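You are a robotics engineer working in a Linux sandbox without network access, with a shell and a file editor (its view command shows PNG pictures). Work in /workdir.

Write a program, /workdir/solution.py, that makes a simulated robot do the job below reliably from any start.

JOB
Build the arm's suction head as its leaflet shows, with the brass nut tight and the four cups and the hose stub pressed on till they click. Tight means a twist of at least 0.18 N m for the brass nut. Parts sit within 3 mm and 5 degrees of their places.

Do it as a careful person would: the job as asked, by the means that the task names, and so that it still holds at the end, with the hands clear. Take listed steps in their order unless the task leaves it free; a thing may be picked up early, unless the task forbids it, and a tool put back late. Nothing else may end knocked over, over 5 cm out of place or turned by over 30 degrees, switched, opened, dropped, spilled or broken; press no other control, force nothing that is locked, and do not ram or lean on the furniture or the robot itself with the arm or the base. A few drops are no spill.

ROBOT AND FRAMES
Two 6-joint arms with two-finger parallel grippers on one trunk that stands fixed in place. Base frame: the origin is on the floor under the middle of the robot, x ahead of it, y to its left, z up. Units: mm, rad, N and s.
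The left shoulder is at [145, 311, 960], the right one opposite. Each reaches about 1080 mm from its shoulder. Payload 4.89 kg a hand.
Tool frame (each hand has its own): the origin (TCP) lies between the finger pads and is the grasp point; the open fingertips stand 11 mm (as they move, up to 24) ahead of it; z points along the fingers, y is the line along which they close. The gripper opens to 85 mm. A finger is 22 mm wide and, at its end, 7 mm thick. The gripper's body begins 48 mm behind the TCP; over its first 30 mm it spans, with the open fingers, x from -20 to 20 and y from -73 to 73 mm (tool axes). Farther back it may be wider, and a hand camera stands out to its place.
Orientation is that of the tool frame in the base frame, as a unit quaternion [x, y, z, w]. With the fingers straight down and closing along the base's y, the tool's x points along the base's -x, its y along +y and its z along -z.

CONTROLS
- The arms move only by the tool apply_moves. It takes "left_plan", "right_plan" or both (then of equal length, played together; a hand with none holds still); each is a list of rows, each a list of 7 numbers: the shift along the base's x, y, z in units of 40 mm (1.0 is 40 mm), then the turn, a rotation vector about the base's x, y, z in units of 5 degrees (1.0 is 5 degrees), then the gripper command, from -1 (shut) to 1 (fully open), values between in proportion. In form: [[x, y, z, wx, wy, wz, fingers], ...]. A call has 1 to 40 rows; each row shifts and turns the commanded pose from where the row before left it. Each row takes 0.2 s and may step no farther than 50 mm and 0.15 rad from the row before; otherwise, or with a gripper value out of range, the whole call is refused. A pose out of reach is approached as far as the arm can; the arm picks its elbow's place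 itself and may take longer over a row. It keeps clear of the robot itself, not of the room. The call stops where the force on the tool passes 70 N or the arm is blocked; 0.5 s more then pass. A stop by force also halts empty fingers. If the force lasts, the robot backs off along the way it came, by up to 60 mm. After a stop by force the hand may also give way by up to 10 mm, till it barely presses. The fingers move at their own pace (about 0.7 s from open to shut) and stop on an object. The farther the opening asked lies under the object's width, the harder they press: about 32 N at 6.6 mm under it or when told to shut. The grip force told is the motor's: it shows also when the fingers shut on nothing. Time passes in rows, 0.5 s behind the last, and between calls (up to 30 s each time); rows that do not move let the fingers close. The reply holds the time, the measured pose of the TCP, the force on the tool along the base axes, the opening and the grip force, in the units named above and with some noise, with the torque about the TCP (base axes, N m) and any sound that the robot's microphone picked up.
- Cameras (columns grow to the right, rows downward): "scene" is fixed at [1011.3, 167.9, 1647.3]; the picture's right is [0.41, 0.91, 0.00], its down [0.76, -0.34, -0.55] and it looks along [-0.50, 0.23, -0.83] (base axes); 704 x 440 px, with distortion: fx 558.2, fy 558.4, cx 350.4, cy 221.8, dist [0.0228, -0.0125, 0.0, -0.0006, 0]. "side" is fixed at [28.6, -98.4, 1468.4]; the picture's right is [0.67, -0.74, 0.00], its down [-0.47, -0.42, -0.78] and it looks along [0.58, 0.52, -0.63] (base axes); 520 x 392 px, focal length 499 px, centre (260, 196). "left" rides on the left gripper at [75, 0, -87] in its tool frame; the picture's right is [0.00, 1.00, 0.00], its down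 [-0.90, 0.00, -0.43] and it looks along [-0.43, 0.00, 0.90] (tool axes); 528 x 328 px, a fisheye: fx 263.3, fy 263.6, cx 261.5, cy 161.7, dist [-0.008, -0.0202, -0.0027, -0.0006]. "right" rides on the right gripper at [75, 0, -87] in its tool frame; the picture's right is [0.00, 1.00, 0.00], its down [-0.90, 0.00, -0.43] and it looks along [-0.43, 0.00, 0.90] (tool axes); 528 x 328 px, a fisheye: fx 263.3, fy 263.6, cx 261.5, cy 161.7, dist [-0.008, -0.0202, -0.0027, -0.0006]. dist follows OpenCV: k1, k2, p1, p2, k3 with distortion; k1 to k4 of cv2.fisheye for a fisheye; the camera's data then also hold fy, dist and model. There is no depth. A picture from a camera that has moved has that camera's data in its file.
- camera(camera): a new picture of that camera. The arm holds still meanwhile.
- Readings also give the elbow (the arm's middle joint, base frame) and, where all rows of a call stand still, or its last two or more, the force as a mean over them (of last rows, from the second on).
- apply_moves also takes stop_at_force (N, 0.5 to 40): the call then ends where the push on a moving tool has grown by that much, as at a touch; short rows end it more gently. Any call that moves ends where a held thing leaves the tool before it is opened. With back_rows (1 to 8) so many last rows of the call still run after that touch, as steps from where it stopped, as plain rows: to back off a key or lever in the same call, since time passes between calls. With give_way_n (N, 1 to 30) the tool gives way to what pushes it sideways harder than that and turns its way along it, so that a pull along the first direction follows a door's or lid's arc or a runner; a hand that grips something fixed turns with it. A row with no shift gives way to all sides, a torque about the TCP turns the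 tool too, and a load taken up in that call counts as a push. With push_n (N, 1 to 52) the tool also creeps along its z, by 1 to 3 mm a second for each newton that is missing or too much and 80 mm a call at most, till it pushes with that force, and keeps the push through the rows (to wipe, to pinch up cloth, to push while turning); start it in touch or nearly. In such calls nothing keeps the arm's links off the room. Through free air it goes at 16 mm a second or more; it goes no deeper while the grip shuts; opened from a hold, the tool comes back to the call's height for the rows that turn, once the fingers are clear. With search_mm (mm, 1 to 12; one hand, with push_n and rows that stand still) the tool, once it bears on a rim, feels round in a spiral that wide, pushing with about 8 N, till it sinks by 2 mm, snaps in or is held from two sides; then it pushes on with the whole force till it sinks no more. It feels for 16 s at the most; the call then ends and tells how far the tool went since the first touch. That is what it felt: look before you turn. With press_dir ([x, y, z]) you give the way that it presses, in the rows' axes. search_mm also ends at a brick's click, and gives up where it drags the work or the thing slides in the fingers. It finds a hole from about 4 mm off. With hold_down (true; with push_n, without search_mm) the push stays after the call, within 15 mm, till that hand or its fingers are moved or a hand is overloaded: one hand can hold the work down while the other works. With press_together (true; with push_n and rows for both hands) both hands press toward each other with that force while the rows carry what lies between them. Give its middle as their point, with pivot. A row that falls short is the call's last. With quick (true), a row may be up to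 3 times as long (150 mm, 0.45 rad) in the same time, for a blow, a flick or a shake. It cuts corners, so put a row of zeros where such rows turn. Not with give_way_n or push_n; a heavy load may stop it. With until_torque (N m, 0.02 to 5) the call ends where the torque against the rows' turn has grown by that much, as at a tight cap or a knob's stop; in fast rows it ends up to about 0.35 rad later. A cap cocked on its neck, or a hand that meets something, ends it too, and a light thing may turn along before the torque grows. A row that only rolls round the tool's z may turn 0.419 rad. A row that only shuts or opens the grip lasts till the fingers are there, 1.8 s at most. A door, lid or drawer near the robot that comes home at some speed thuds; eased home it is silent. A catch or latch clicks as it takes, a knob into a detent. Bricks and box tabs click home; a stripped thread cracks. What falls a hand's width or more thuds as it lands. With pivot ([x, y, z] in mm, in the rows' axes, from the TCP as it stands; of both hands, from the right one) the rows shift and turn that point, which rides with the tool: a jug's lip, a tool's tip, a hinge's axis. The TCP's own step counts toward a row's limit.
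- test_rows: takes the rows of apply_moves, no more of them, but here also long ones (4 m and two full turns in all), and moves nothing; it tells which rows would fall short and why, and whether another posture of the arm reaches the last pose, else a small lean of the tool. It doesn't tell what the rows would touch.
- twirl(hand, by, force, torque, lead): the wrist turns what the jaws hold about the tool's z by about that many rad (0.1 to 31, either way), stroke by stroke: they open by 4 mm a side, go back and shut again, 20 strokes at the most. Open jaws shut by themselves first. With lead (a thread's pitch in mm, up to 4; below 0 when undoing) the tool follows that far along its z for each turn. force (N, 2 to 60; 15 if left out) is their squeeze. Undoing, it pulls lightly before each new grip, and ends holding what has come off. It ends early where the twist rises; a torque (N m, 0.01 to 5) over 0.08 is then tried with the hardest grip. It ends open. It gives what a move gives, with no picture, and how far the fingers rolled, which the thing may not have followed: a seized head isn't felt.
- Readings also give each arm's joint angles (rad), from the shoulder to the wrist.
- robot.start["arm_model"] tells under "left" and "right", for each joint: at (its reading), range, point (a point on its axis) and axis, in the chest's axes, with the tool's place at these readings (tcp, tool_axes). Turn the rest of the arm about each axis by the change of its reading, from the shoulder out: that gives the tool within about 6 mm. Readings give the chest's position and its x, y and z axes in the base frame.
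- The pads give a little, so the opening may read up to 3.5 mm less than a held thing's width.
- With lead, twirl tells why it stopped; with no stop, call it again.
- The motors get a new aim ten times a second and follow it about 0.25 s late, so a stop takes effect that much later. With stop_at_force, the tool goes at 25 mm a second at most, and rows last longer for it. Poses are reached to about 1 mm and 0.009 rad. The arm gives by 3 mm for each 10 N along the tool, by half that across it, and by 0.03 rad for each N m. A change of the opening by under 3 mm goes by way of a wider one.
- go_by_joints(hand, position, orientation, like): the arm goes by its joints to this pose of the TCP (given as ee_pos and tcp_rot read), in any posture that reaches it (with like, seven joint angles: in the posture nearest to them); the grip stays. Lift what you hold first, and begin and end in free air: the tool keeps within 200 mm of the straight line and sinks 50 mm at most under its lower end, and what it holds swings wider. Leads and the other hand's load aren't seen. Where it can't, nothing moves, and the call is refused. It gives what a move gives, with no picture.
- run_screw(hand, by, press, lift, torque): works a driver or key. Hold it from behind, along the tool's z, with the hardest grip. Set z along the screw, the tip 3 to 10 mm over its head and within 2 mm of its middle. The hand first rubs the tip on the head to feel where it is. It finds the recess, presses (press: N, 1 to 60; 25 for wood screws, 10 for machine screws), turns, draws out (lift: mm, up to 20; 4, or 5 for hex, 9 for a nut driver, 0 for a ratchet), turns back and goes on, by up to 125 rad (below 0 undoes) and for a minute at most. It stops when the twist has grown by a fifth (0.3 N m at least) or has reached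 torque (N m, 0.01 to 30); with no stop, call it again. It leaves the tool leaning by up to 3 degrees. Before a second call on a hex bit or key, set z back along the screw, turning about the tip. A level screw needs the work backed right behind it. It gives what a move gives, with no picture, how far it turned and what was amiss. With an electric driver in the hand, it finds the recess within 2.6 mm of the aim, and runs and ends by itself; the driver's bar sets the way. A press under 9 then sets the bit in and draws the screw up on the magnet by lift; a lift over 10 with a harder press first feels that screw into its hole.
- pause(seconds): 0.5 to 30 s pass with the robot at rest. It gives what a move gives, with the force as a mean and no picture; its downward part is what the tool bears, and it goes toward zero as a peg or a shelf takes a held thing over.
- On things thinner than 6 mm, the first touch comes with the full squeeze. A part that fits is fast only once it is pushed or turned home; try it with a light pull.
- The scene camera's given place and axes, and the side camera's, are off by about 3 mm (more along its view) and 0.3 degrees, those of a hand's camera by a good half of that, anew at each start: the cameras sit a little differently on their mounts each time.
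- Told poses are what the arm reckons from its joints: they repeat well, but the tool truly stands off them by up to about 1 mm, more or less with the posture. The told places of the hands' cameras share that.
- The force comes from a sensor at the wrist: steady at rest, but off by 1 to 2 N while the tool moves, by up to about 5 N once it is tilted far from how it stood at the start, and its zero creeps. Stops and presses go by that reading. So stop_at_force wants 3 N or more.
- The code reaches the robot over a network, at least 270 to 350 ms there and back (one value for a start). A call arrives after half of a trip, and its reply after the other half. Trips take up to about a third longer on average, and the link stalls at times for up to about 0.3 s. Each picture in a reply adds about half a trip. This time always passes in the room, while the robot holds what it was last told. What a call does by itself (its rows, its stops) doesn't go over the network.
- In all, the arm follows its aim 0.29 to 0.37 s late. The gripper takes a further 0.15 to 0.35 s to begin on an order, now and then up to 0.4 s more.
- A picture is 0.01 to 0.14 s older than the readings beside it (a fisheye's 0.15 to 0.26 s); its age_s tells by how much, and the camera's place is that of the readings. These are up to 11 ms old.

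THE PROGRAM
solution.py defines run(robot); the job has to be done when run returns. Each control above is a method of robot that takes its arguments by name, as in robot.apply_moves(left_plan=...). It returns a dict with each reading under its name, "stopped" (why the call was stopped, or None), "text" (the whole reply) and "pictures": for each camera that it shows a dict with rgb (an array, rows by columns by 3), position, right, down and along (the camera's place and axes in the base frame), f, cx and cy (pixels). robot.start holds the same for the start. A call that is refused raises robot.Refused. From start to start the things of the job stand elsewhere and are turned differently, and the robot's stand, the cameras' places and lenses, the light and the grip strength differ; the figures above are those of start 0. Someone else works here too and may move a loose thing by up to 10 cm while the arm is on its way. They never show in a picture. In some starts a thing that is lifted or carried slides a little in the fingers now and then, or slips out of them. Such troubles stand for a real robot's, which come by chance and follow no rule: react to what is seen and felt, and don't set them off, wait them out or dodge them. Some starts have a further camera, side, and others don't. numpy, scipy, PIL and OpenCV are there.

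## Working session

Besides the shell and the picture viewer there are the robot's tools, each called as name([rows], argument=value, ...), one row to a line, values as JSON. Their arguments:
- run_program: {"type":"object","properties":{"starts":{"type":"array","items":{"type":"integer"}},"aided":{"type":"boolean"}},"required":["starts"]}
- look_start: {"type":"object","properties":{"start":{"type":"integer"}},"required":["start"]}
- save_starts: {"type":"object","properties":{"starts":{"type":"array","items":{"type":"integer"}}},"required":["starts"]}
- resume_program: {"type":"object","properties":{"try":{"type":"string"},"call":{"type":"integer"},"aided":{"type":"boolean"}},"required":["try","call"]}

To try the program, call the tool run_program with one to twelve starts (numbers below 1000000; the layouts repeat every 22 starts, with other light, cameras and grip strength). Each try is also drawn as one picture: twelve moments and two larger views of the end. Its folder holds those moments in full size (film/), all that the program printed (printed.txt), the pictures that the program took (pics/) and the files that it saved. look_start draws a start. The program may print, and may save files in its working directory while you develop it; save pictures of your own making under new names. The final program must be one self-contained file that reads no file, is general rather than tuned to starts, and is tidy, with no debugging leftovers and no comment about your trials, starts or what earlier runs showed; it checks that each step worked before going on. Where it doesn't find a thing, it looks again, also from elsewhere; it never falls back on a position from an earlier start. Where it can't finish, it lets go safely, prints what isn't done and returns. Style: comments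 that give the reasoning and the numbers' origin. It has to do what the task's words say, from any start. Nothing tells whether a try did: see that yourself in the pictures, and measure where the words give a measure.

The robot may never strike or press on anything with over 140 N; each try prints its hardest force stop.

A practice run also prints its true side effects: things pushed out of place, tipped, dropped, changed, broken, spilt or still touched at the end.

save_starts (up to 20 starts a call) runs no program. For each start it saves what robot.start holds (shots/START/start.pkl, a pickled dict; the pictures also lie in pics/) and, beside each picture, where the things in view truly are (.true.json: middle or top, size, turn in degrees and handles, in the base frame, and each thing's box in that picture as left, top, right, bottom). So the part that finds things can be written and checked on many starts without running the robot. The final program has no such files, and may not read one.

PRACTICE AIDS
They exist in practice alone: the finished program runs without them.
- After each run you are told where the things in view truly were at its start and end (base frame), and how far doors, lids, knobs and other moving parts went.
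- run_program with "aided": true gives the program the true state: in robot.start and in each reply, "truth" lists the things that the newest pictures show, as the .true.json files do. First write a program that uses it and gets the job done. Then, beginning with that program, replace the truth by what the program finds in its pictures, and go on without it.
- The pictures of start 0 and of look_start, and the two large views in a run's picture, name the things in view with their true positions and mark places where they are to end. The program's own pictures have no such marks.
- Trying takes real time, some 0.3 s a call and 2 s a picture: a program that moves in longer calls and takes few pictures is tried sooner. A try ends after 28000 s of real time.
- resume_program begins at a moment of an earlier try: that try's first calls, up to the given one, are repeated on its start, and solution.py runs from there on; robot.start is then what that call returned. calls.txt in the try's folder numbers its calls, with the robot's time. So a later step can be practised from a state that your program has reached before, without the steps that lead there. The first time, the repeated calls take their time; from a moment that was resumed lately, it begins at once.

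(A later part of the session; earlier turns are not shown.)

```bash
cd /workdir; ls; ls src dev; wc -l src/*; cat src/3_find.py
```

```text
dev
pics
runs
shots
solution.py
src
src_v1
src_v2
src_v3
src_v4
src_v5
src_v6
src_v7
start0
dev:
a.png
aided.py
askew.py
b.png
build.py
c.png
chaos.py
chaos2.py
col.py
dbg.py
debug.py
end.py
explib.py
final.py
fix0.npy
fix1.npy
flip.py
flip_x.py
geo.py
grip.py
hist.py
lg.sh
meas.py
mk.sh
mkflip.py
mock.py
nut2.py
nutexp.py
nutexp2.py
nutexp3.py
nutexp4.py
nutexp5.py
nutexp6.py
off.py
ov.py
ov0.png
ov12.png
ov18.png
ov6.png
plan.py
probe.py
reach.py
sheet.py
shifttest.py
show.py
show2.py
slide.py
solution_047.py
sub.py
t1.py
t10.py
t11.py
t12.py
t13.py
t2.py
t3.py
t4.py
t5.py
t6.py
t7.py
t8.py
t9.py
tb.py
test1.py
test2.py
test3.py
test4.py
test5.py
tfind.py
tlib.py
tlib2.py
truth.py
tsurvey.py
under.py
yaws.py
zoom.py

src:
1_shapes.py
2_fit.py
3_find.py
4_arm.py
5_job.py
   307 src/1_shapes.py
   207 src/2_fit.py
   354 src/3_find.py
   174 src/4_arm.py
   831 src/5_job.py
  1873 total



# ---------------------------------------------------------------- finding

def ramp(values, nothing, full):
    return np.clip((values - nothing) / (full - nothing), 0, 1)


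def level_grid(middle, reach):
    ticks = np.arange(-reach, reach, CELL)
    return np.stack(np.meshgrid(middle[0] + ticks, middle[1] + ticks, indexing='ij'), -1)


def colours(view):
    """For each colour of the kit, and for the bench's wood, how well each pixel matches it (0 to 1).
    Colours are taken as log ratios to the wood nearby, which cancels the light and the camera's cast. The limits lie
    midway between the ratios of the wood and of the parts' paints."""
    logs = np.log(cv2.GaussianBlur(view.rgb, (0, 0), 0.6) + 4)
    tones = np.dstack([logs.mean(axis=2), logs[..., 0] - logs[..., 1], logs[..., 2] - logs[..., 1]])
    # The wood's tint is a common one among bright, warm pixels: of those, the yellowest (the others are walls and floor).
    counts, reds, blues = np.histogram2d(*tones[tones[..., 0] > 4][:, 1:].T, 50, [(-0.1, 0.4), (-0.55, -0.05)])
    counts = cv2.GaussianBlur(counts, (0, 0), 1.5)
    i, j = np.nonzero((counts >= cv2.dilate(counts, np.ones((5, 5)))) & (counts >= 0.2 * counts.max()))
    wood = min(np.column_stack([reds[i], blues[j]]) + 0.005, key=lambda tint: tint @ [0.8, 1])
    bare = np.float32(np.all(abs(tones[..., 1:] - wood) < 0.05, axis=2) & (tones[..., 0] > 3.8))[..., None]
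    local = cv2.blur(np.dstack([tones * bare, bare]), (81, 81)) + 0.02 * np.array([4.7, *wood, 1])
    light, red, blue = np.moveaxis(tones - local[..., :3] / local[..., 3:], 2, 0)
    lit = ramp(light, -1.3, -0.9)
    return {'bench': lit * ramp(abs(red), 0.1, 0.06) * ramp(blue, 0.11, 0.07) * ramp(blue, -0.22, -0.14),
            'black': 1 - lit,
            'grey': lit * ramp(blue, 0.05, 0.12) * ramp(blue, 0.42, 0.32)
                        * ramp(red, -0.35, -0.22) * ramp(red, 0.04, -0.02),
            'teal': ramp(red, -0.3, -0.6),
            'blue': ramp(blue, 0.3, 0.5) * ramp(red, -0.7, -0.5),
            'yellow': ramp(blue, -0.15, -0.35) * ramp(red, 0.36, 0.26),
            'orange': lit * ramp(red, 0.1, 0.28)}


def silhouettes(view, shapes):
    """The pixels that these parts cover, and a few more all round."""
    mask = np.zeros(view.rgb.shape[:2], np.uint8)
    for part, pose in shapes:
        cv2.fillConvexPoly(mask, cv2.convexHull(np.int32(view.project(pose.out(part.skin)))), 1)
    return cv2.dilate(mask, np.ones((9, 9))) > 0


class Snapshot:
    """How a held part looks in the hand's camera. As that rides with the fingers, it stays so unless the part slides,
    which shows as a shift up or down the picture."""

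    def __init__(self, view, part, pose):
        # The fingers never move in the picture, so they are left out.
        mask = cv2.erode(np.uint8(silhouettes(view, [(part, pose)])), np.ones((5, 5)))
        for middle, half, _ in view.hand.solids[len(PALM):]:
            corners = view.tool.out(middle + (half + 0.8) * list(product((-1, 1), repeat=3)))
            cv2.fillConvexPoly(mask, cv2.convexHull(np.int32(view.project(corners))), 0)
        self.mask = mask > 0
        self.then = self.creases(view)[self.mask]

    @staticmethod
    def creases(view):
        """How sharply the picture changes from row to row, faint and strong edges counting much alike."""
        change = np.linalg.norm(cv2.Sobel(np.log(cv2.GaussianBlur(view.rgb, (0, 0), 0.7) + 8), -1, 0, 1), axis=2)
        return change / (change + 0.5)

    def matches(self, view):
        now = self.creases(view)
        likeness = {rows: np.corrcoef(self.then, np.roll(now, rows, axis=0)[self.mask])[0, 1] for rows in range(-20, 21)}
        best = max(likeness, key=likeness.get)
        note('snapshot', best, likeness[best])
        # One row is about 0.5 mm at the fingers. The background changes as the hand moves, so a modest likeness will do.
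        return abs(best) <= 1 and likeness[best] > 0.22


class Survey:
    """A picture's colours, laid out on level planes over a square of the bench."""

    def __init__(self, view, middle, reach, ignore=()):
        self.view, self.grid, self.lookups = view, level_grid(middle, reach), {}
        covered = silhouettes(view, ignore)
        self.colours = {name: np.where(covered, name == 'bench', match) for name, match in colours(view).items()}

    def plane(self, image, height):
        if height not in self.lookups:
            points = np.dstack([self.grid, np.full(self.grid.shape[:2], BENCH + height)])
            self.lookups[height] = np.float32(self.view.project(points))
        return cv2.remap(np.float32(image), self.lookups[height], None, cv2.INTER_LINEAR)

    def candidates(self, rest, number, within=True):
        """What looks like a part resting in this way on the bench, as (score, pose), the best first."""
        def mean_over(plane, mask, yaw):
            turned = cv2.warpAffine(np.float32(mask), cv2.getRotationMatrix2D((40, 40), np.degrees(yaw), 1), mask.shape)
            return cv2.filter2D(plane, -1, turned / turned.sum(), borderType=cv2.BORDER_CONSTANT).clip(0)

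        # The score is the share of bare wood round the part times the mean match of its slices.
        around = np.maximum(*[self.plane(self.colours['bench'], height) for height in (0, rest.height)])
        slices = [(self.plane(self.colours[colour], height), mask) for height, colour, mask in rest.slices]
        best, yaws = np.zeros((2, *self.grid.shape[:2]))
        for yaw in rest.turns:
            score = mean_over(around, rest.around, yaw)
            for plane, mask in slices:
                score *= mean_over(plane, mask, yaw) ** (1 / len(slices))
            yaws[score > best] = yaw
            best = np.maximum(best, score)
        found, best = [], best * within
        for _ in range(number):
            at = np.unravel_index(best.argmax(), best.shape)
            found.append((best[at], Pose.upright(*self.grid[at], yaw=yaws[at]) @ rest.pose))
            best[np.linalg.norm(self.grid - self.grid[at], axis=2) < rest.part.radius + 12] = 0
        return found


def turned(pose, turns, about=np.zeros(3)):
    """The pose turned by each of these angles round the vertical through a point of its own."""
    return [Pose(pose.out(about)) @ Pose.upright(0, 0, 0, turn) @ Pose(-pose.R @ about, pose.R) for turn in turns]


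def locate(view, shape, guesses, others, reach):
    """Fits a resting shape from the best of some guesses. Its height is left free, as a camera that sits a little
    off along its view sees everything too large or too small; it is then slid along the line of sight to where
    it rests."""
    fit = max((Fit([view], shape, guess, ROUGH, others, reach) for guess in guesses), key=lambda f: f.weight)
    fit = Fit([view], shape, fit.pose, ROUGH, others, reach=2)
    sight = fit.pose.out(shape.edges[:, :3].mean(axis=0)) - view.camera().p
    fit.pose = fit.pose.shifted(sight * (guesses[0].p[2] - fit.pose.p[2]) / sight[2])
    return fit


def painted(view, part, pose, others):
    """How well the picture has the part's colour where its top would show (0 to 1)."""
    level, colour = max(part.paint.items())
    points = pose.out(part.skin[part.skin[:, 2] > level - 3])
    points = points[view.in_frame(view.project(points)) & view.sees(points + 2 * UP, others + view.hidden_by, 0.5)]
    columns, rows = np.int32(np.rint(view.project(points))).T
    return colours(view)[colour][rows, columns].sum() / max(len(points), 1)


def lamps(view, foot):
    """For a light ring with its lower face here: the bearing of one of the twelve white lamps, and how plain they are."""
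    angles = np.linspace(0, 2 * np.pi, 144, endpoint=False)
    pixels = np.float32(view.project(foot + [19 * flat(a) + LIGHT.height * UP for a in angles]))
    red = cv2.remap(view.rgb[..., 0], pixels[None], None, cv2.INTER_LINEAR)[0]
    # The lamps lie on a circle of 19 mm. White differs most from the ring's blue in red.
    wave = red @ np.exp(12j * angles) / red.sum()
    return np.angle(wave) / 12, abs(wave)


class Thing:
    """A loose part. brought says that the robot has set it down within easy reach, and score how well it showed."""

    def __init__(self, rest, pose, brought=False, score=1.0):
        self.rest, self.part, self.pose, self.brought, self.score = rest, rest.part, pose, brought, score

    @staticmethod
    def at(rest, place, yaw, **more):
        return Thing(rest, Pose.upright(*place[:2], BENCH, yaw) @ rest.pose, **more)

    @property
    def sure(self):
        """The leaflet's drawings and the room's furnishings can score up to 0.6."""
        return self.score > 0.6

    @property
    def place(self):
        return np.append(self.pose.out(self.part.middle)[:2], BENCH)

    @property
    def yaw(self):
        return (self.pose @ self.rest.pose.inverse()).yaw


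class Bench:
    """What is known of the bench: where it is bare, where the loose parts are, and the head so far.
    mistaken lists places where a part was looked for in vain, and fallen the parts that may have tipped over."""
    # The square that is mapped takes in all that either arm can reach ahead of the robot.
    MIDDLE, REACH = (620, 100), 700

    def __init__(self):
        self.loose, self.mistaken, self.stacks, self.fallen = [], [], [], set()
        self.grid = level_grid(self.MIDDLE, self.REACH)
        self.bare, self.pale, self.outside = np.zeros((3, *self.grid.shape[:2]), np.float32)
        self.margin, self.clutter = np.ones_like(self.bare), np.zeros((0, 3))

    def head(self):
        return [member for stack in self.stacks for member in stack.parts()]

    def standing(self, but=None):
        return [(thing.part, thing.pose) for thing in self.loose if thing is not but] + self.head()

    def survey(self, view, wanted):
        """Finds the wanted parts in a picture of the whole bench: the surest first, one to a place."""
        survey = Survey(view, self.MIDDLE, self.REACH, self.head())
        # A find counts less if it is over a hand's length from the rest of the kit, or where clutter was seen before.
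        likely = ramp(self.outside, 420, 170) * np.where(self.margin > 0, 1, 0.7)
        found = [Thing(rest, pose, score=score) for part in set(wanted)
                 for rest in (part.rests if part in self.fallen else [part.upright])
                 for score, pose in survey.candidates(rest, 8, likely)]
        wanted, things = list(wanted), []
        for thing in sorted(found, key=lambda t: -t.score):
            part = thing.part
            taken = [other.place for other in things] + [p for other, p in self.mistaken if other is part]
            # The bar is low, as the hand camera checks each find. Two finds within 35 mm are one thing.
            if part in wanted and thing.score > 0.3 and all(np.linalg.norm(thing.place - p) > 35 for p in taken):
                wanted.remove(part)
                things.append(Thing.at(part.upright, thing.place, thing.yaw, score=thing.score))
        return things

    def map(self, view):
        """Adds a picture to the map of bare wood; what is not bare in any picture counts as clutter."""
        survey = Survey(view, self.MIDDLE, self.REACH, self.standing())
        self.bare = np.maximum(self.bare, cv2.blur(survey.plane(survey.colours['bench'], 0), (3, 3)))
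        self.pale = np.maximum(self.pale, cv2.blur(survey.plane(survey.colours['grey'], 0), (25, 25)))
        _, labels, stats, _ = cv2.connectedComponentsWithStats(
            cv2.morphologyEx(np.uint8(self.bare > 0.5), cv2.MORPH_OPEN, np.ones((5, 5))))
        top = np.uint8(labels == 1 + stats[1:, cv2.CC_STAT_AREA].argmax())
        self.margin = CELL * cv2.distanceTransform(top, cv2.DIST_L2, 5)
        depth = CELL * cv2.distanceTransform(1 - top, cv2.DIST_L2, 5)
        # One picture does not tell heights, so clutter is taken to rise steeply from its edge: where it is pale,
        # to the 265 mm of a standing leaflet, elsewhere to the 30 mm of small parts.
        heights = np.minimum(2.5 * depth, np.where(self.pale > 0.25, 265, 30))
        points = np.dstack([self.grid, BENCH + heights])[::4, ::4]
        self.clutter = points[(depth[::4, ::4] > 2) & (depth[::4, ::4] < 200)]

    def obstacles(self, near, but=None):
        points = np.vstack([self.clutter, *[pose.out(part.skin) for part, pose in self.standing(but)]])
        return points[np.hypot(*(points - near)[:, :2].T) < 450]

    def free_spots(self, part, near, limits, border=14):
        """Bare spots for a part, the best first: roomy, near a place, and within limits, a list of (arm, farthest)."""
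        grid, room = self.grid[::4, ::4], self.margin[::4, ::4]
        # The head keeps 40 mm more round it, for the hand that works there. 45 mm round a part is ample for fingers.
        for other, pose in self.standing():
            room = np.minimum(room, np.linalg.norm(grid - pose.p[:2], axis=2) - other.radius - 40 * (other is BODY))
        rating = np.minimum(room - part.radius, 45) - 0.06 * np.linalg.norm(grid - near[:2], axis=2)
        rating[(room < min(part.radius + 8, 62)) | (self.outside[::4, ::4] >= border)] = -np.inf
        for arm, farthest in limits:
            distance = np.linalg.norm(grid - arm.shoulder[:2], axis=2)
            rating[(distance > farthest) | (distance < 380)] = -np.inf
        spots = []
        while len(spots) < 10 and rating.max() > -np.inf:
            spots.append(np.append(grid[np.unravel_index(rating.argmax(), rating.shape)], BENCH))
            rating[np.linalg.norm(grid - spots[-1][:2], axis=2) < 60] = -np.inf
        return spots

    def by_head(self, place):
        """Whether the head may be in the way of a hand here: 55 mm for the cross and 75 for the gripper's body."""
        return any(np.hypot(*(place - stack.pose.p)[:2]) < 130 for stack in self.stacks)

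    def way_out(self, in_reach):
        """The shift of the head, 90 mm or else 50, along which its base plate has the most room. None if it has none."""
        body, grid = self.stacks[0].pose, self.grid[::4, ::4]
        points = np.vstack([self.clutter, *[thing.pose.out(thing.part.skin) for thing in self.loose]])
        points = points[np.hypot(*(points - body.p)[:, :2].T) < 300] * [1, 1, 0] + (BENCH + 5) * UP
        for length in (90, 50):
            ring = (abs(np.linalg.norm(grid - body.p[:2], axis=2) - length) < 4) & (self.outside[::4, ::4] < 70)
            shifts = [np.append(end - body.p[:2], 0) for end in grid[ring] if in_reach(np.append(end, BENCH))]
            rooms = [min(BODY.distance(body.shifted(t * shift).into(points)).min(initial=200) for t in (0.3, 0.65, 1))
                     for shift in shifts]
            if max(rooms, default=0) > 3:
                return shifts[np.argmax(rooms)]
        return None

    def mark_patch(self):
        """Walls in shade can look like wood, so things are set down only on or close by the patch that the kit lay on.
        The stub and the cross are left out of it, as they are the easiest to mistake."""
        cells = [(thing.place[:2] - self.grid[0, 0])[::-1] / CELL for thing in self.loose
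                 if thing.sure and thing.part not in (STUB, CROSS)]
        patch = cv2.fillConvexPoly(np.zeros(self.bare.shape, np.uint8), cv2.convexHull(np.int32(cells)), 1)
        self.outside = CELL * cv2.distanceTransform(1 - patch, cv2.DIST_L2, 5)

    def shun(self, spot):
        """Nothing more is set down here."""
        self.outside[np.linalg.norm(self.grid - spot[:2], axis=2) < 50] = np.inf

    def sightings(self, view, survey, rests, thing):
        """The ways in which a picture may show a thing, as (fit, thing), in groups by place, the likeliest first."""
        part, guess = thing.part, thing.place
        known = [other.place for other in self.loose if other is not thing]
        found = [(score, Thing(rest, pose)) for rest in rests
                 for score, pose in survey.candidates(rest, 4) if score > 0.3]
        found += [(0.8 if thing.rest.tilt else 0.3, thing)] * (thing.rest in rests)
        # Nearer finds come first, and those that are known as another thing last.
        found.sort(key=lambda f: np.linalg.norm(f[1].place - guess) / 300 - f[0]
                   + any(np.linalg.norm(f[1].place - p) < 20 for p in known))
        while found:
            place, fits = found[0][1].place, []
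            others = [(other, pose) for other, pose in self.standing(thing) if np.linalg.norm(pose.p - place) > 30]
            for score, seen in [f for f in found if np.linalg.norm(f[1].place - place) < 20]:
                found.remove((score, seen))
                for turns in np.radians([[0, -12, 12], [168, 180, 192]]) if seen.rest.lying else [seen.rest.turns]:
                    fit = locate(view, part, turned(seen.pose, turns, part.middle), others, 18 if part is BODY else 6)
                    note('seen', part.name, round(np.degrees(seen.rest.tilt)), score, fit)
                    if fit.good and (fit.share > 0.6 if seen.rest.tilt
                                     else seen is not thing or painted(view, part, fit.pose, others) > 0.4):
                        fits.append((fit, Thing(seen.rest, fit.pose)))
            yield fits

    def recognise(self, view, thing):
        """Measures a loose part in a close picture; it may have been moved by a hand's width, or have fallen over."""
        part, survey = thing.part, Survey(view, thing.place, 170, self.head())
        # A clear fit standing upright settles it; else all the rests compete, with a tenth more for the one expected.
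        for rests in ([part.upright], part.rests)[part in self.fallen:]:
            fits = next(filter(None, self.sightings(view, survey, rests, thing)), [])
            fit, seen = max(fits, key=lambda f: f[0].weight * (1 + 0.1 * (f[1].pose.R[:, 2] @ thing.pose.R[:, 2] > 0.7)),
                            default=(None, None))
            if fit and (fit.share > 0.7 or len(rests) == len(part.rests)):
                if part is LIGHT and not seen.rest.lying:
                    bearing, plainness = lamps(view, seen.place)
                    note('lamps', plainness)
                    # Only its upper face has lamps, which make the red vary by well over a tenth.
                    seen = Thing.at(LIGHT.rests[0 if plainness > 0.09 else -1], seen.place, bearing)
                thing.rest, thing.pose, thing.score = seen.rest, seen.pose, 1.0
                self.loose = [t for t in self.loose if t is thing or np.linalg.norm(t.place - thing.place) > 18]
                return True
        return False

    def fit_on(self, part, pose):
        """Notes a part as fitted. The cross can turn on the body, so it begins a stack of its own."""
        if part in (BODY, CROSS):
            self.stacks.append(Stack(Pose.upright(*pose.p[:2], BENCH, pose.yaw)))
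        self.stacks[-1].add(part, pose)

    def move_head(self, top):
        """Notes where the upper stack now is. The one under it has the same axis and has turned with it."""
        turn = top.yaw - self.stacks[-1].pose.yaw
        for stack in self.stacks:
            stack.pose = Pose.upright(*top.p[:2], BENCH, stack.pose.yaw + turn)

    def follow_head(self, view, held=()):
        """Measures the head, by its upper stack, where it was last seen."""
        top = self.stacks[-1]
        fit = Fit([view], top, top.pose, others=held, reach=4)
        note('head', fit)
        if fit.good:
            self.move_head(fit.pose)
        return fit.good

    def find_head(self, view, held=()):
        """Measures the head when it may have been shifted or turned, and each stack's own turn."""
        base, top = self.stacks[0], self.stacks[-1]
        for guess in [top.pose] + [pose for _, pose in Survey(view, top.pose.p, 170).candidates(BODY.upright, 3)]:
            fit = locate(view, top, turned(guess, TURNS), held, 22)
            note('find head', guess.p, fit)
            # A head in view shows over 150 edge points. On a small scrap of it, some turn always fits.
            if not fit.good or fit.count < 60:
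                continue
            self.move_head(fit.pose)
            if base is not top:
                fit = locate(view, base, turned(base.pose, TURNS), [*top.parts(), *held], 2)
                note('base', fit)
                base.pose = Pose.upright(*top.pose.p, fit.pose.yaw) if fit.good else base.pose
            return fit.good
        return False
```

```bash
cd /workdir; cat src/5_job.py | sed -n 1,430p
```

```text
# ---------------------------------------------------------------- the job

# The leaflet's order, each part with its place on the stack that takes it.
STEPS = [(BODY, None), (STUB, SPIGOT), *[(part, (0, 0)) for part in (IMPELLER, SEAL, FILTER, COVER, CROSS, LIGHT, NUT)],
         *[(CUP, pin) for pin in PINS]]
ALL_ROUND = np.radians(np.arange(0, 360, 7.5))
# Level distances from a shoulder to the head. The builder's upright hand gets to about 885 mm, and it has to reach
# the spigot, 58 mm off the head's axis; nearer than 350 mm its elbow folds up. The helper, leaning outward, gets farther.
NEAREST, WORKING_REACH, BRACING_REACH = 350.0, 828.0, 1095.0
# Spreads for fits: a part that has stayed put in the fingers, one that has slid between the pads (in the tool's axes),
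# one on its seat, where it has a few tenths of play, and a seal ring that lies tipped on the neck.
LEVEL = np.array([3, 3, 0.01, 1e-3, 1e-3, 0.1])
IN_PADS = np.array([5, 1, 4, 0.04, 0.15, 0.05])
SEATED = np.array([0.4, 0.4, 0.4, 0.01, 0.01, 0.1])
ASKEW = np.array([1, 1, 1, 0.05, 0.05, 1e-3])
# Degrees. With an upright hand the inner finger's knuckle would meet the shaft before the seal ring is down.
SEAL_LEAN = 36
# The pitch of the 8 mm shaft's thread, the twist that the job asks for, and the twist aimed at (N m).
PITCH, TIGHT, FIRM = 1.25, 0.18, 0.25
# The nut drags the cross round by a few degrees as it tightens, so the cross is put on this far against that.
CROSS_LEAD = np.radians(2.0)


def grasp(thing, yaw, lean):
    """The tool pose for taking a thing. On an upright part a leaning hand pinches with the low corner of its pads."""
    part, rest, pose = thing.part, thing.rest, tool((0, 0, 0), yaw, lean)
    if rest.tilt:
        # The pads close on the part's axis 5 mm from their ends, but stay 2 mm off the bench.
        pose = pose.shifted(thing.pose.out(rest.hold * UP) - pose.out([0, 0, tip_reach(rest.width) - 5]))
        return pose.shifted(max(BENCH + 2 - hand_shape(rest.width).lowest(pose), 0) * UP)
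    # The corner is half a finger's width (11 mm) off the tool's axis, and goes 3 mm past the part's middle.
    inset = 3 if lean and part is not SEAL else 0
    pinch = thing.pose.p + part.tips * UP - part.aside * flat(yaw + np.pi / 2) - inset * flat(yaw)
    return pose.shifted(pinch - pose.out([-11 * bool(lean), 0, tip_reach(part.width)]))


class Load:
    """A part in a hand. held is its pose in the tool frame, and taken what that was at the moment of gripping.
    fast says that the part is caught on the head and cannot be carried off."""

    def __init__(self, arm, thing, view):
        self.arm, self.thing, self.part, self.width = arm, thing, thing.part, thing.rest.width
        self.held = self.taken = view.tool.inverse() @ thing.pose
        self.lean, self.snapshot, self.fast = lean_of(view.tool), Snapshot(view, self.part, thing.pose), False
        # One picture tells depth poorly. What this fit is off by now is taken off later ones.
        fit = Fit([view], self.part, thing.pose, IN_PADS, reach=1, axes=view.tool.R)
        self.bias = fit.good * (view.tool.into(fit.pose.p) - self.held.p)

    @property
    def pose(self):
        return self.arm.pose @ self.held

    @property
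    def there(self):
        """Fingers that have lost their part shut much farther."""
        return self.arm.opening > 0.4 * self.width

    def seen_in(self, view):
        """The load as a thing that hides others in this picture."""
        return [(self.part, view.tool @ self.held)]

    def check(self):
        if not self.arm.holds(self.width):
            raise Trouble(f'the {self.part.name} is not in the fingers')

    def measure(self, view, others):
        """Sees how the part sits in the fingers now. Between flat pads it can slide down, aside and tip.
        False if it has moved and cannot be made out."""
        if not self.there:
            self.check()
        expected = view.tool @ self.held
        if self.snapshot.matches(view):
            fit = Fit([view], self.part, expected, LEVEL, others, reach=1.5)
            note('held', fit, (fit.pose.p - expected.p).round(2))
            # Closing pads centre a part by a few tenths of a mm; the soft seal ring may swing by a few mm.
            if fit.good and fit.pose.near(expected, 3.5 if self.part is SEAL else 0.8, 0.1):
                self.held = view.tool.inverse() @ fit.pose
            return True
        # It has slid: guesses cover the pads' length (22 mm) and tilts about the fingertips.
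        tip = tip_reach(self.width) * UP
        guesses = [view.tool @ Pose(tip + drop * UP, spin([0, tilt, 0])) @ self.taken.shifted(-tip)
                   for drop in (-12, -6, 0, 5, 10, 16) for tilt in np.radians([0, -9, 9, -20, 20, -32, 32, -45, 45])]
        fit = max((Fit([view], self.part, guess, IN_PADS, others, (9, 1), view.tool.R) for guess in guesses),
                  key=lambda f: f.weight)
        note('SLID', fit, (fit.pose.p - expected.p).round(2), self.bias.round(2))
        if fit.good:
            self.held = (view.tool.inverse() @ fit.pose).shifted(-self.bias)
            self.snapshot = Snapshot(view, self.part, fit.pose)
        return fit.good

    def check_unmoved(self, view, others):
        """A part that is tipped by over 3.5 degrees or has slid by 6 mm would jam on the shaft or leave the pads."""
        if not (self.measure(view, others) and self.held.near(self.taken, 6, 0.06)):
            raise Trouble(f'the {self.part.name} has slid in the fingers')


class Job:
    """The work. parked holds the arms that are out of the way, and at_head says that the part of the present step
    has been taken to the head."""

    def __init__(self, robot):
        self.robot, self.bench, self.load = robot, Bench(), None
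        self.builder, self.helper = Arm(robot, 'left'), Arm(robot, 'right')
        self.parked, self.at_head = set(), False

    # ---- getting about

    def best_pose(self, arm, poses, opening, but=None):
        """Of the tool poses in reach, the one with the most room round it and the least turning, as (room, pose)."""
        points = self.bench.obstacles(poses[0].p, but)
        close = points[np.linalg.norm(points - poses[0].p, axis=1) < 260]
        hand, palm = hand_shape(opening, CAMERA_CASE), Shape([*PALM, CAMERA_CASE])
        other = self.helper if arm is self.builder else self.builder
        parked = other.posture(other.parking)[3]
        now, rated = sum(arm.posture(arm.pose)[:2]), [(-np.inf, -np.inf, None)]
        for pose in poses:
            heading, roll, slack, wrist = arm.posture(pose)
            # In reach, also 115 mm higher for the way in; clear of the other arm when parked; unlike poses that failed.
            if (abs(roll) < arm.LAST_JOINT - 0.1 and min(slack, arm.posture(pose.shifted(115 * UP))[2]) > 15
                    and np.linalg.norm((wrist[:, None] - parked)[..., :2], axis=2).min() > 150
                    and not any(pose.near(failed.shifted((pose.p - failed.p) * UP), 40, 0.4) for failed in arm.beyond)):
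                tall = points[points[:, 2] > wrist[:, 2].min() - 80]
                # 15 mm is room enough. The wrist's housings are balls of 62 mm round their middles.
                room = min(hand.distance(pose.into(close)).min(initial=15), palm.lowest(pose) - BENCH - 3,
                           np.linalg.norm(tall[:, None] - wrist, axis=2).min(initial=wrist[:, 2].min() - BENCH) - 62)
                rated.append((room - 0.8 * abs(heading + roll - now) - 0.3 * roll ** 2, room, pose))
        return max(rated, key=lambda r: r[0])[1:]

    def safe_level(self, pose):
        """How high the tool has to be in this pose. A load is kept just over the loose parts, so that it cannot fall
        far, until it nears the body. 21 mm over that is more than it could slide in the fingers."""
        hang, standing = hand_shape(0, CAMERA_CASE).lowest(pose), self.bench.standing()
        clear = 21 + max([BENCH + BODY.height] + [p.p[2] + part.height for part, p in self.bench.head()])
        if self.load:
            part, at = self.load.part, pose @ self.load.held
            hang = min(hang, part.lowest(at))
            # 100 mm take in the body with its lug; a hand that leans far has its wrist low as well, 300 mm behind.
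            room = part.radius + 100 + 300 * (abs(lean_of(pose)) > 0.65)
            if all(np.hypot(*(p.p - at.p)[:2]) > room for other, p in standing if other is BODY):
                clear = BENCH + 14 + max([CUP.height] + [t.part.height for t in self.bench.loose if t.part is not BODY])
        return clear + pose.p[2] - hang

    def travel(self, arm, goal):
        """To over a goal, rising wherever the way calls for it. A hand that leans far is set upright for the way."""
        for other in {self.builder, self.helper} - {arm} - self.parked:
            self.park(other)
        self.parked.discard(arm)

        def at(pose, level):
            return pose.shifted((level - pose.p[2]) * UP)

        start, level, way = arm.pose, arm.pose.p[2], []
        upright = [tool(pose.p, pose.yaw) for pose in (start, goal) if lean_of(pose) > 0.65 and goal is not start]
        high = max(level, self.safe_level(start))
        # A load is carried at about half the pace.
        poses = arm.path(at(start, high), [at(pose, high) for pose in upright + [goal]], 25 if self.load else 45)
        for here, there in zip(poses, poses[1:]):
            needed = max(self.safe_level(here), self.safe_level(there), goal.p[2])
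            if needed > level + 3:
                level = needed
                way.append(at(here, level))
            way.append(at(there, level))
        end = max(self.safe_level(goal), goal.p[2])
        arm.go(*way, *[at(goal, end)] * bool(level > end + 3), settle=2)

    def rise(self, arm):
        self.travel(arm, arm.pose)

    def park(self, arm):
        """Straight up and then back; if the other arm is in the way of that, away from it first."""
        try:
            arm.go(arm.pose.shifted(max(OVER_ALL - arm.pose.p[2], 0) * UP), arm.parking)
        except Trouble:
            arm.go(arm.pose.shifted([0, 150 * arm.side, 0]), arm.parking)
        self.parked.add(arm)

    # ---- finding

    def wanted(self):
        """The parts that are still to be fitted."""
        return [part for part, _ in STEPS[len(self.bench.head()):]]

    def known(self, part):
        return [thing for thing in self.bench.loose if thing.part is part]

    def look_from(self, arm, pose):
        """A picture from this pose, or from as near to it as the arm gets."""
        with suppress(OutOfReach):
            self.travel(arm, pose)
        return arm.look()

    def looks_round(self, arm, p):
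        """Pictures of a place from three sides, from high enough to show a hand's width round it."""
        for roll in (0, 2, -2):
            yaw = arm.easy_yaw(p) + roll
            yield self.look_from(arm, tool(p + 190 * UP - 30 * flat(yaw), yaw))

    def scene(self):
        return View(self.robot.camera(camera='scene')['pictures']['scene'])

    def overviews(self):
        """Pictures of the whole bench: the scene camera's with the arms out of the way, then the hand's from high up."""
        arm, places = self.builder, self.bench.grid[self.bench.outside < 14]
        for each in {self.builder, self.helper} - self.parked:
            self.park(each)
        yield self.scene()
        for shift in ((0, 0), (-130, 130), (130, -130), (-130, -130), (130, 130)):
            p = np.append(places.mean(axis=0) + shift, OVER_ALL)
            yield self.look_from(arm, tool(p, arm.easy_yaw(p)))

    def search(self, part):
        """Looks over the whole bench again for a part, standing or fallen, until it shows plainly in a picture.
        Failing that, the best find of all the pictures is tried."""
        bench, finds = self.bench, []
        bench.fallen.add(part)
        for view in self.overviews():
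            finds += [thing for thing in bench.survey(view, self.wanted()) if thing.part is part
                      and all(np.linalg.norm(thing.place - other.place) > 25 for other in bench.loose)]
            note('search', [(round(float(t.score), 2), *map(int, t.place[:2])) for t in finds])
            if any(thing.sure for thing in finds):
                break
        if not finds:
            raise Trouble(f'the {part.name} is nowhere to be seen')
        bench.loose.append(max(finds, key=lambda thing: thing.score))

    def grasp_ways(self, rest):
        """The ways to take a part that rests so, the best first, as (arm, lean in degrees, turns from its own yaw)."""
        builder, helper = self.builder, self.helper
        if rest.tilt:
            # A fallen part is best taken leaning one way, so that leaning the other way stands it up.
            ways = [(-30, [0]), (-20, [0]), (-25, [-12, 12]), (50, [180]), (0, [0, 180]), (0, [-12, 12, 168, 192]),
                    (25, [0, 180]), (25, [-12, 12, 168, 192])]
            return [(arm, lean, np.radians(turns) if rest.lying else ALL_ROUND)
                    for lean, turns in ways for arm in (builder, helper)]
        # Each 10 degrees of lean outward bring some 40 mm of reach.
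        ways = [(builder, 0), (builder, 15), (builder, 25), (helper, 0), (helper, 15), (helper, 25),
                (builder, 35), (helper, 35)]
        if rest.part is SEAL:
            ways = [(builder, SEAL_LEAN), (helper, SEAL_LEAN)]
        return [(arm, lean, ALL_ROUND) for arm, lean in ways]

    def rate_grasp(self, thing, arm, lean, turns):
        poses = [grasp(thing, thing.yaw + turn, np.radians(lean)) for turn in turns]
        return *self.best_pose(arm, poses, thing.rest.width + 16, thing), arm

    def plan_grasp(self, thing):
        """The arm and pose to take a thing with. The pose is None if it is out of reach."""
        plans = []
        for way in self.grasp_ways(thing.rest):
            plans.append(self.rate_grasp(thing, *way))
            # The map errs on the safe side, so a part that was brought here may be a little short of room.
            if plans[-1][0] > (-3 if thing.brought and not thing.rest.tilt else 2):
                break
        _, pose, arm = max(plans, key=lambda plan: plan[0])
        note('plan', thing.part.name, arm.name, pose and np.degrees(lean_of(pose)), 'room', _, 'distance', arm.distance(thing.place))
        return arm, pose

    def approach(self, part):
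        """Brings a hand over the part and measures it there. Returns the thing, the arm and the pose to take it in."""
        bench = self.bench
        bench.loose = [thing for thing in bench.loose if thing.sure or thing.part is not part]
        # The head is moved once if it may hide a fallen part, and once if it is in the hand's way.
        may_hide, may_block = bool(bench.stacks) and part in bench.fallen, True
        for _ in range(10):
            if not self.known(part):
                if may_hide:
                    may_hide = False
                    self.shift_head()
                self.search(part)
            thing = min(self.known(part), key=lambda t: self.builder.distance(t.place) - 1000 * t.brought)
            arm, pose = self.plan_grasp(thing)
            before = Thing(thing.rest, thing.pose)
            if pose:
                # 8 mm a side cover the error of the first sighting.
                arm.asked = thing.rest.width + 16
                self.travel(arm, pose)
            if pose and bench.recognise(arm.look(), thing):
                turn = wrap(thing.yaw - before.yaw) if thing.rest.tilt else 0
                pose = grasp(thing, pose.yaw + turn, lean_of(pose) if thing.rest.tilt or lean_of(pose) > 0.1 else 0)
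                room, _ = self.best_pose(arm, [pose], arm.asked, thing)
                moved = np.linalg.norm(thing.place - before.place) + 50 * abs(turn)
                # If the part is not as planned for, the grasp is planned anew, the sooner the tighter the spot.
                if thing.rest is before.rest and moved < (25 if room > 2 else 3):
                    if not (may_block and room < -2 and bench.by_head(thing.place)):
                        return thing, arm, pose
                    may_block = False
                    self.shift_head()
            elif not pose or not any(bench.recognise(view, thing) for view in self.looks_round(arm, before.place)):
                bench.loose.remove(thing)
                bench.mistaken.append((part, before.place))
        raise Trouble(f'the {part.name} could not be found')

    # ---- taking and setting down

    def take(self, thing, arm, pose):
        """Looks once more from just above the thing, then goes down on it by feel and grips it."""
        part, others = thing.part, self.bench.standing(thing)
        top = thing.pose.out(part.skin)[:, 2].max()
        arm.go(pose.shifted((top + 10 - hand_shape(thing.rest.width).lowest(pose)) * UP), settle=2)
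        fit = locate(arm.look(), part, [thing.pose], others, 4)
        note('close', fit)
        if not fit.good:
            raise Trouble(f'the {part.name} is no longer where it was seen')
        goal = pose.p + fit.pose.out(part.middle) - thing.pose.out(part.middle)
        thing.pose, = turned(fit.pose, [thing.rest.lying * wrap(pose.yaw - thing.yaw, np.pi)], thing.rest.hold * UP)
        self.grip(thing, arm, goal)

    def grip(self, thing, arm, goal):
        """Goes down by feel, shuts the fingers and notes how the part sits in them."""
        part, others = thing.part, self.bench.standing(thing)
        touched = arm.feel(goal - arm.pose.p, 5)
        if arm.pose.p[2] > goal[2] + (2 if touched else 4):
            arm.beyond += [arm.pose] * (not touched)
            raise Trouble(f'the fingers do not get down to the {part.name}')
        arm.grip(0)
        if not arm.holds(thing.rest.width):
            arm.grip(max(arm.opening, thing.rest.width) + part.play)
            raise Trouble(f'the fingers do not close on the {part.name}')
        view = arm.look()
        gripped = Fit([view], part, thing.pose, others=others, reach=5)
        note('gripped', gripped)
        thing.pose = gripped.pose if gripped.good else thing.pose
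        self.bench.loose = [t for t in self.bench.loose if t is not thing]
        self.load = Load(arm, thing, view)

    def reach_for(self, thing):
        """Brings the builder over a thing on the head and returns the pose to take it in."""
        arm = self.builder
        arm.asked = thing.part.width + thing.part.play
        _, goal = self.best_pose(arm, [grasp(thing, yaw, 0) for yaw in ALL_ROUND], arm.asked)
        if goal is None:
            raise Trouble('the head is out of reach')
        self.travel(arm, goal)
        return goal

    def take_again(self, part, pose):
        """Takes hold of a part that is on the head but not home."""
        thing = Thing(part.upright, pose)
        self.take(thing, self.builder, self.reach_for(thing))

    def shift_head(self):
        """Moves the head aside, just off the bench, to bare a part that has fallen against it. It comes a third of
        the way back, in case it has pushed the part along."""
        arm, bench = self.builder, self.bench
        if not any(bench.find_head(view) for view in self.looks_round(arm, bench.stacks[0].pose.p)):
            raise Trouble('the head is not to be seen')
        shift = bench.way_out(lambda p: NEAREST < arm.distance(p) < WORKING_REACH)
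        note('SHIFT HEAD', shift)
        if shift is None:
            return
        # It is held by its shaft or, once that is on, by the nut: either way 2 mm over the hub of the cross.
        top = BODY if NUT in self.wanted() else NUT
        goal = self.reach_for(Thing(top.upright, bench.stacks[0].pose.shifted((NUT.seat + 2 - top.tips) * UP)))
        arm.feel(goal.p - arm.pose.p, 5)
        arm.grip(0)
        if arm.holds(top.width) and arm.pose.near(goal, 3, 0.1):
            arm.go(arm.pose.shifted(4 * UP))
            if not arm.feel(shift):
                arm.feel(-shift / 3)
            arm.feel(-10 * UP, 5)
        arm.grip(top.width + top.play)
        bench.move_head(bench.stacks[-1].pose.shifted((arm.pose.p - goal.p) * [1, 1, 0]))
        self.rise(arm)

    def release(self):
        """Opens only as far as it must, as there is little room on the head."""
        arm = self.load.arm
        arm.grip(self.load.width + self.load.part.play)
        self.load = None
        self.rise(arm)

    def set_down_leans(self):
        """Leans of the hand for setting the load down, the best first: such that it stands, or is well short of the
        tilt at which it would tip over; if it lay on its head, on its side; failing all that, as it was taken."""
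        load = self.load
        x, _, z = load.held.R[:, 2]
        upright = wrap(np.arctan2(x, -z) - 0.5) + 0.5
        tilts = [*load.part.tipping * np.array([0, 0.3, 0.6]),
                 *np.radians([74, 82, 90] if load.thing.rest.tilt > 2 else [])]
        # Beyond these leans the camera or the gripper's body meets the bench.
        return [lean for lean in upright - np.sign(upright) * np.array(tilts) if -0.55 < lean < 1.35] + [load.lean]

    def plan_set_down(self):
        """The tool pose that puts the load on a free spot which the builder reaches well."""
        load, plans = self.load, []
        arm, part = load.arm, load.part
        # 25 mm inside each limit, as it may settle aside. A part that may stay lying needs reach for a leaning grasp.
        needed = [(self.builder, WORKING_REACH - 25), (arm, 860)]
        wished = [(self.builder, 740)] * bool(load.thing.rest.tilt) + [(self.helper, BRACING_REACH - 25)] * (part is BODY)
        spots = next(filter(None, (self.bench.free_spots(part, load.pose.p, limits, border) for limits, border
                                   in ((needed + wished, 14), (needed + wished, 70), (needed, 70)))), [])
        roomy = [spot for spot in spots
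                 if self.rate_grasp(Thing(part.upright, Pose(spot)), *self.grasp_ways(part.upright)[0])[0] > 4]
        for lean, spot in product(self.set_down_leans(), roomy or spots):
            poses, around = [], self.bench.obstacles(spot)
            for pose in (tool((0, 0, 0), yaw, lean) for yaw in ALL_ROUND):
                at = pose @ load.held
                poses.append(pose.shifted(spot - [*at.out(part.middle)[:2], part.lowest(at)]))
            gaps = [part.distance((pose @ load.held).into(around)).min(initial=25) for pose in poses]
            plans.append(self.best_pose(arm, [p for p, gap in zip(poses, gaps) if gap > max(gaps) - 3], load.width + 8))
            if plans[-1][0] > 4:
                break
        _, pose = max(plans, key=lambda plan: plan[0], default=(0, None))
        if pose is None:
            raise Trouble(f'there is no free spot for the {part.name}')
        note('set down', pose.p.round(), 'lean', np.degrees(lean_of(pose)), 'room', _)
        return pose

    def set_down(self):
        """Puts the load down by feel, upright if that can be done."""
        load = self.load
        arm, part = load.arm, load.part
        for _ in range(3):
            before = load.held
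            self.travel(arm, self.plan_set_down())
            seen = load.measure(arm.look(), self.bench.standing())
            if load.held.near(before, 10, 0.08):
                break
        touched = arm.feel((BENCH - 10 - part.lowest(load.pose)) * UP, 5)
        height = min(part.lowest(load.pose), hand_shape(load.width).lowest(arm.pose)) - BENCH
        note('touched at', load.pose.p, 'height', height, 'tilt', np.degrees(load.pose.tilt))
        if not load.there:
            load.check()
        # A touch well above the bench means that something lies there which the map does not have.
        if not touched or height > (12 if seen else 25):
            self.bench.shun(load.pose.p)
            raise Trouble(f'the {part.name} did not come down on bare bench')
        self.note_loose(load)
```

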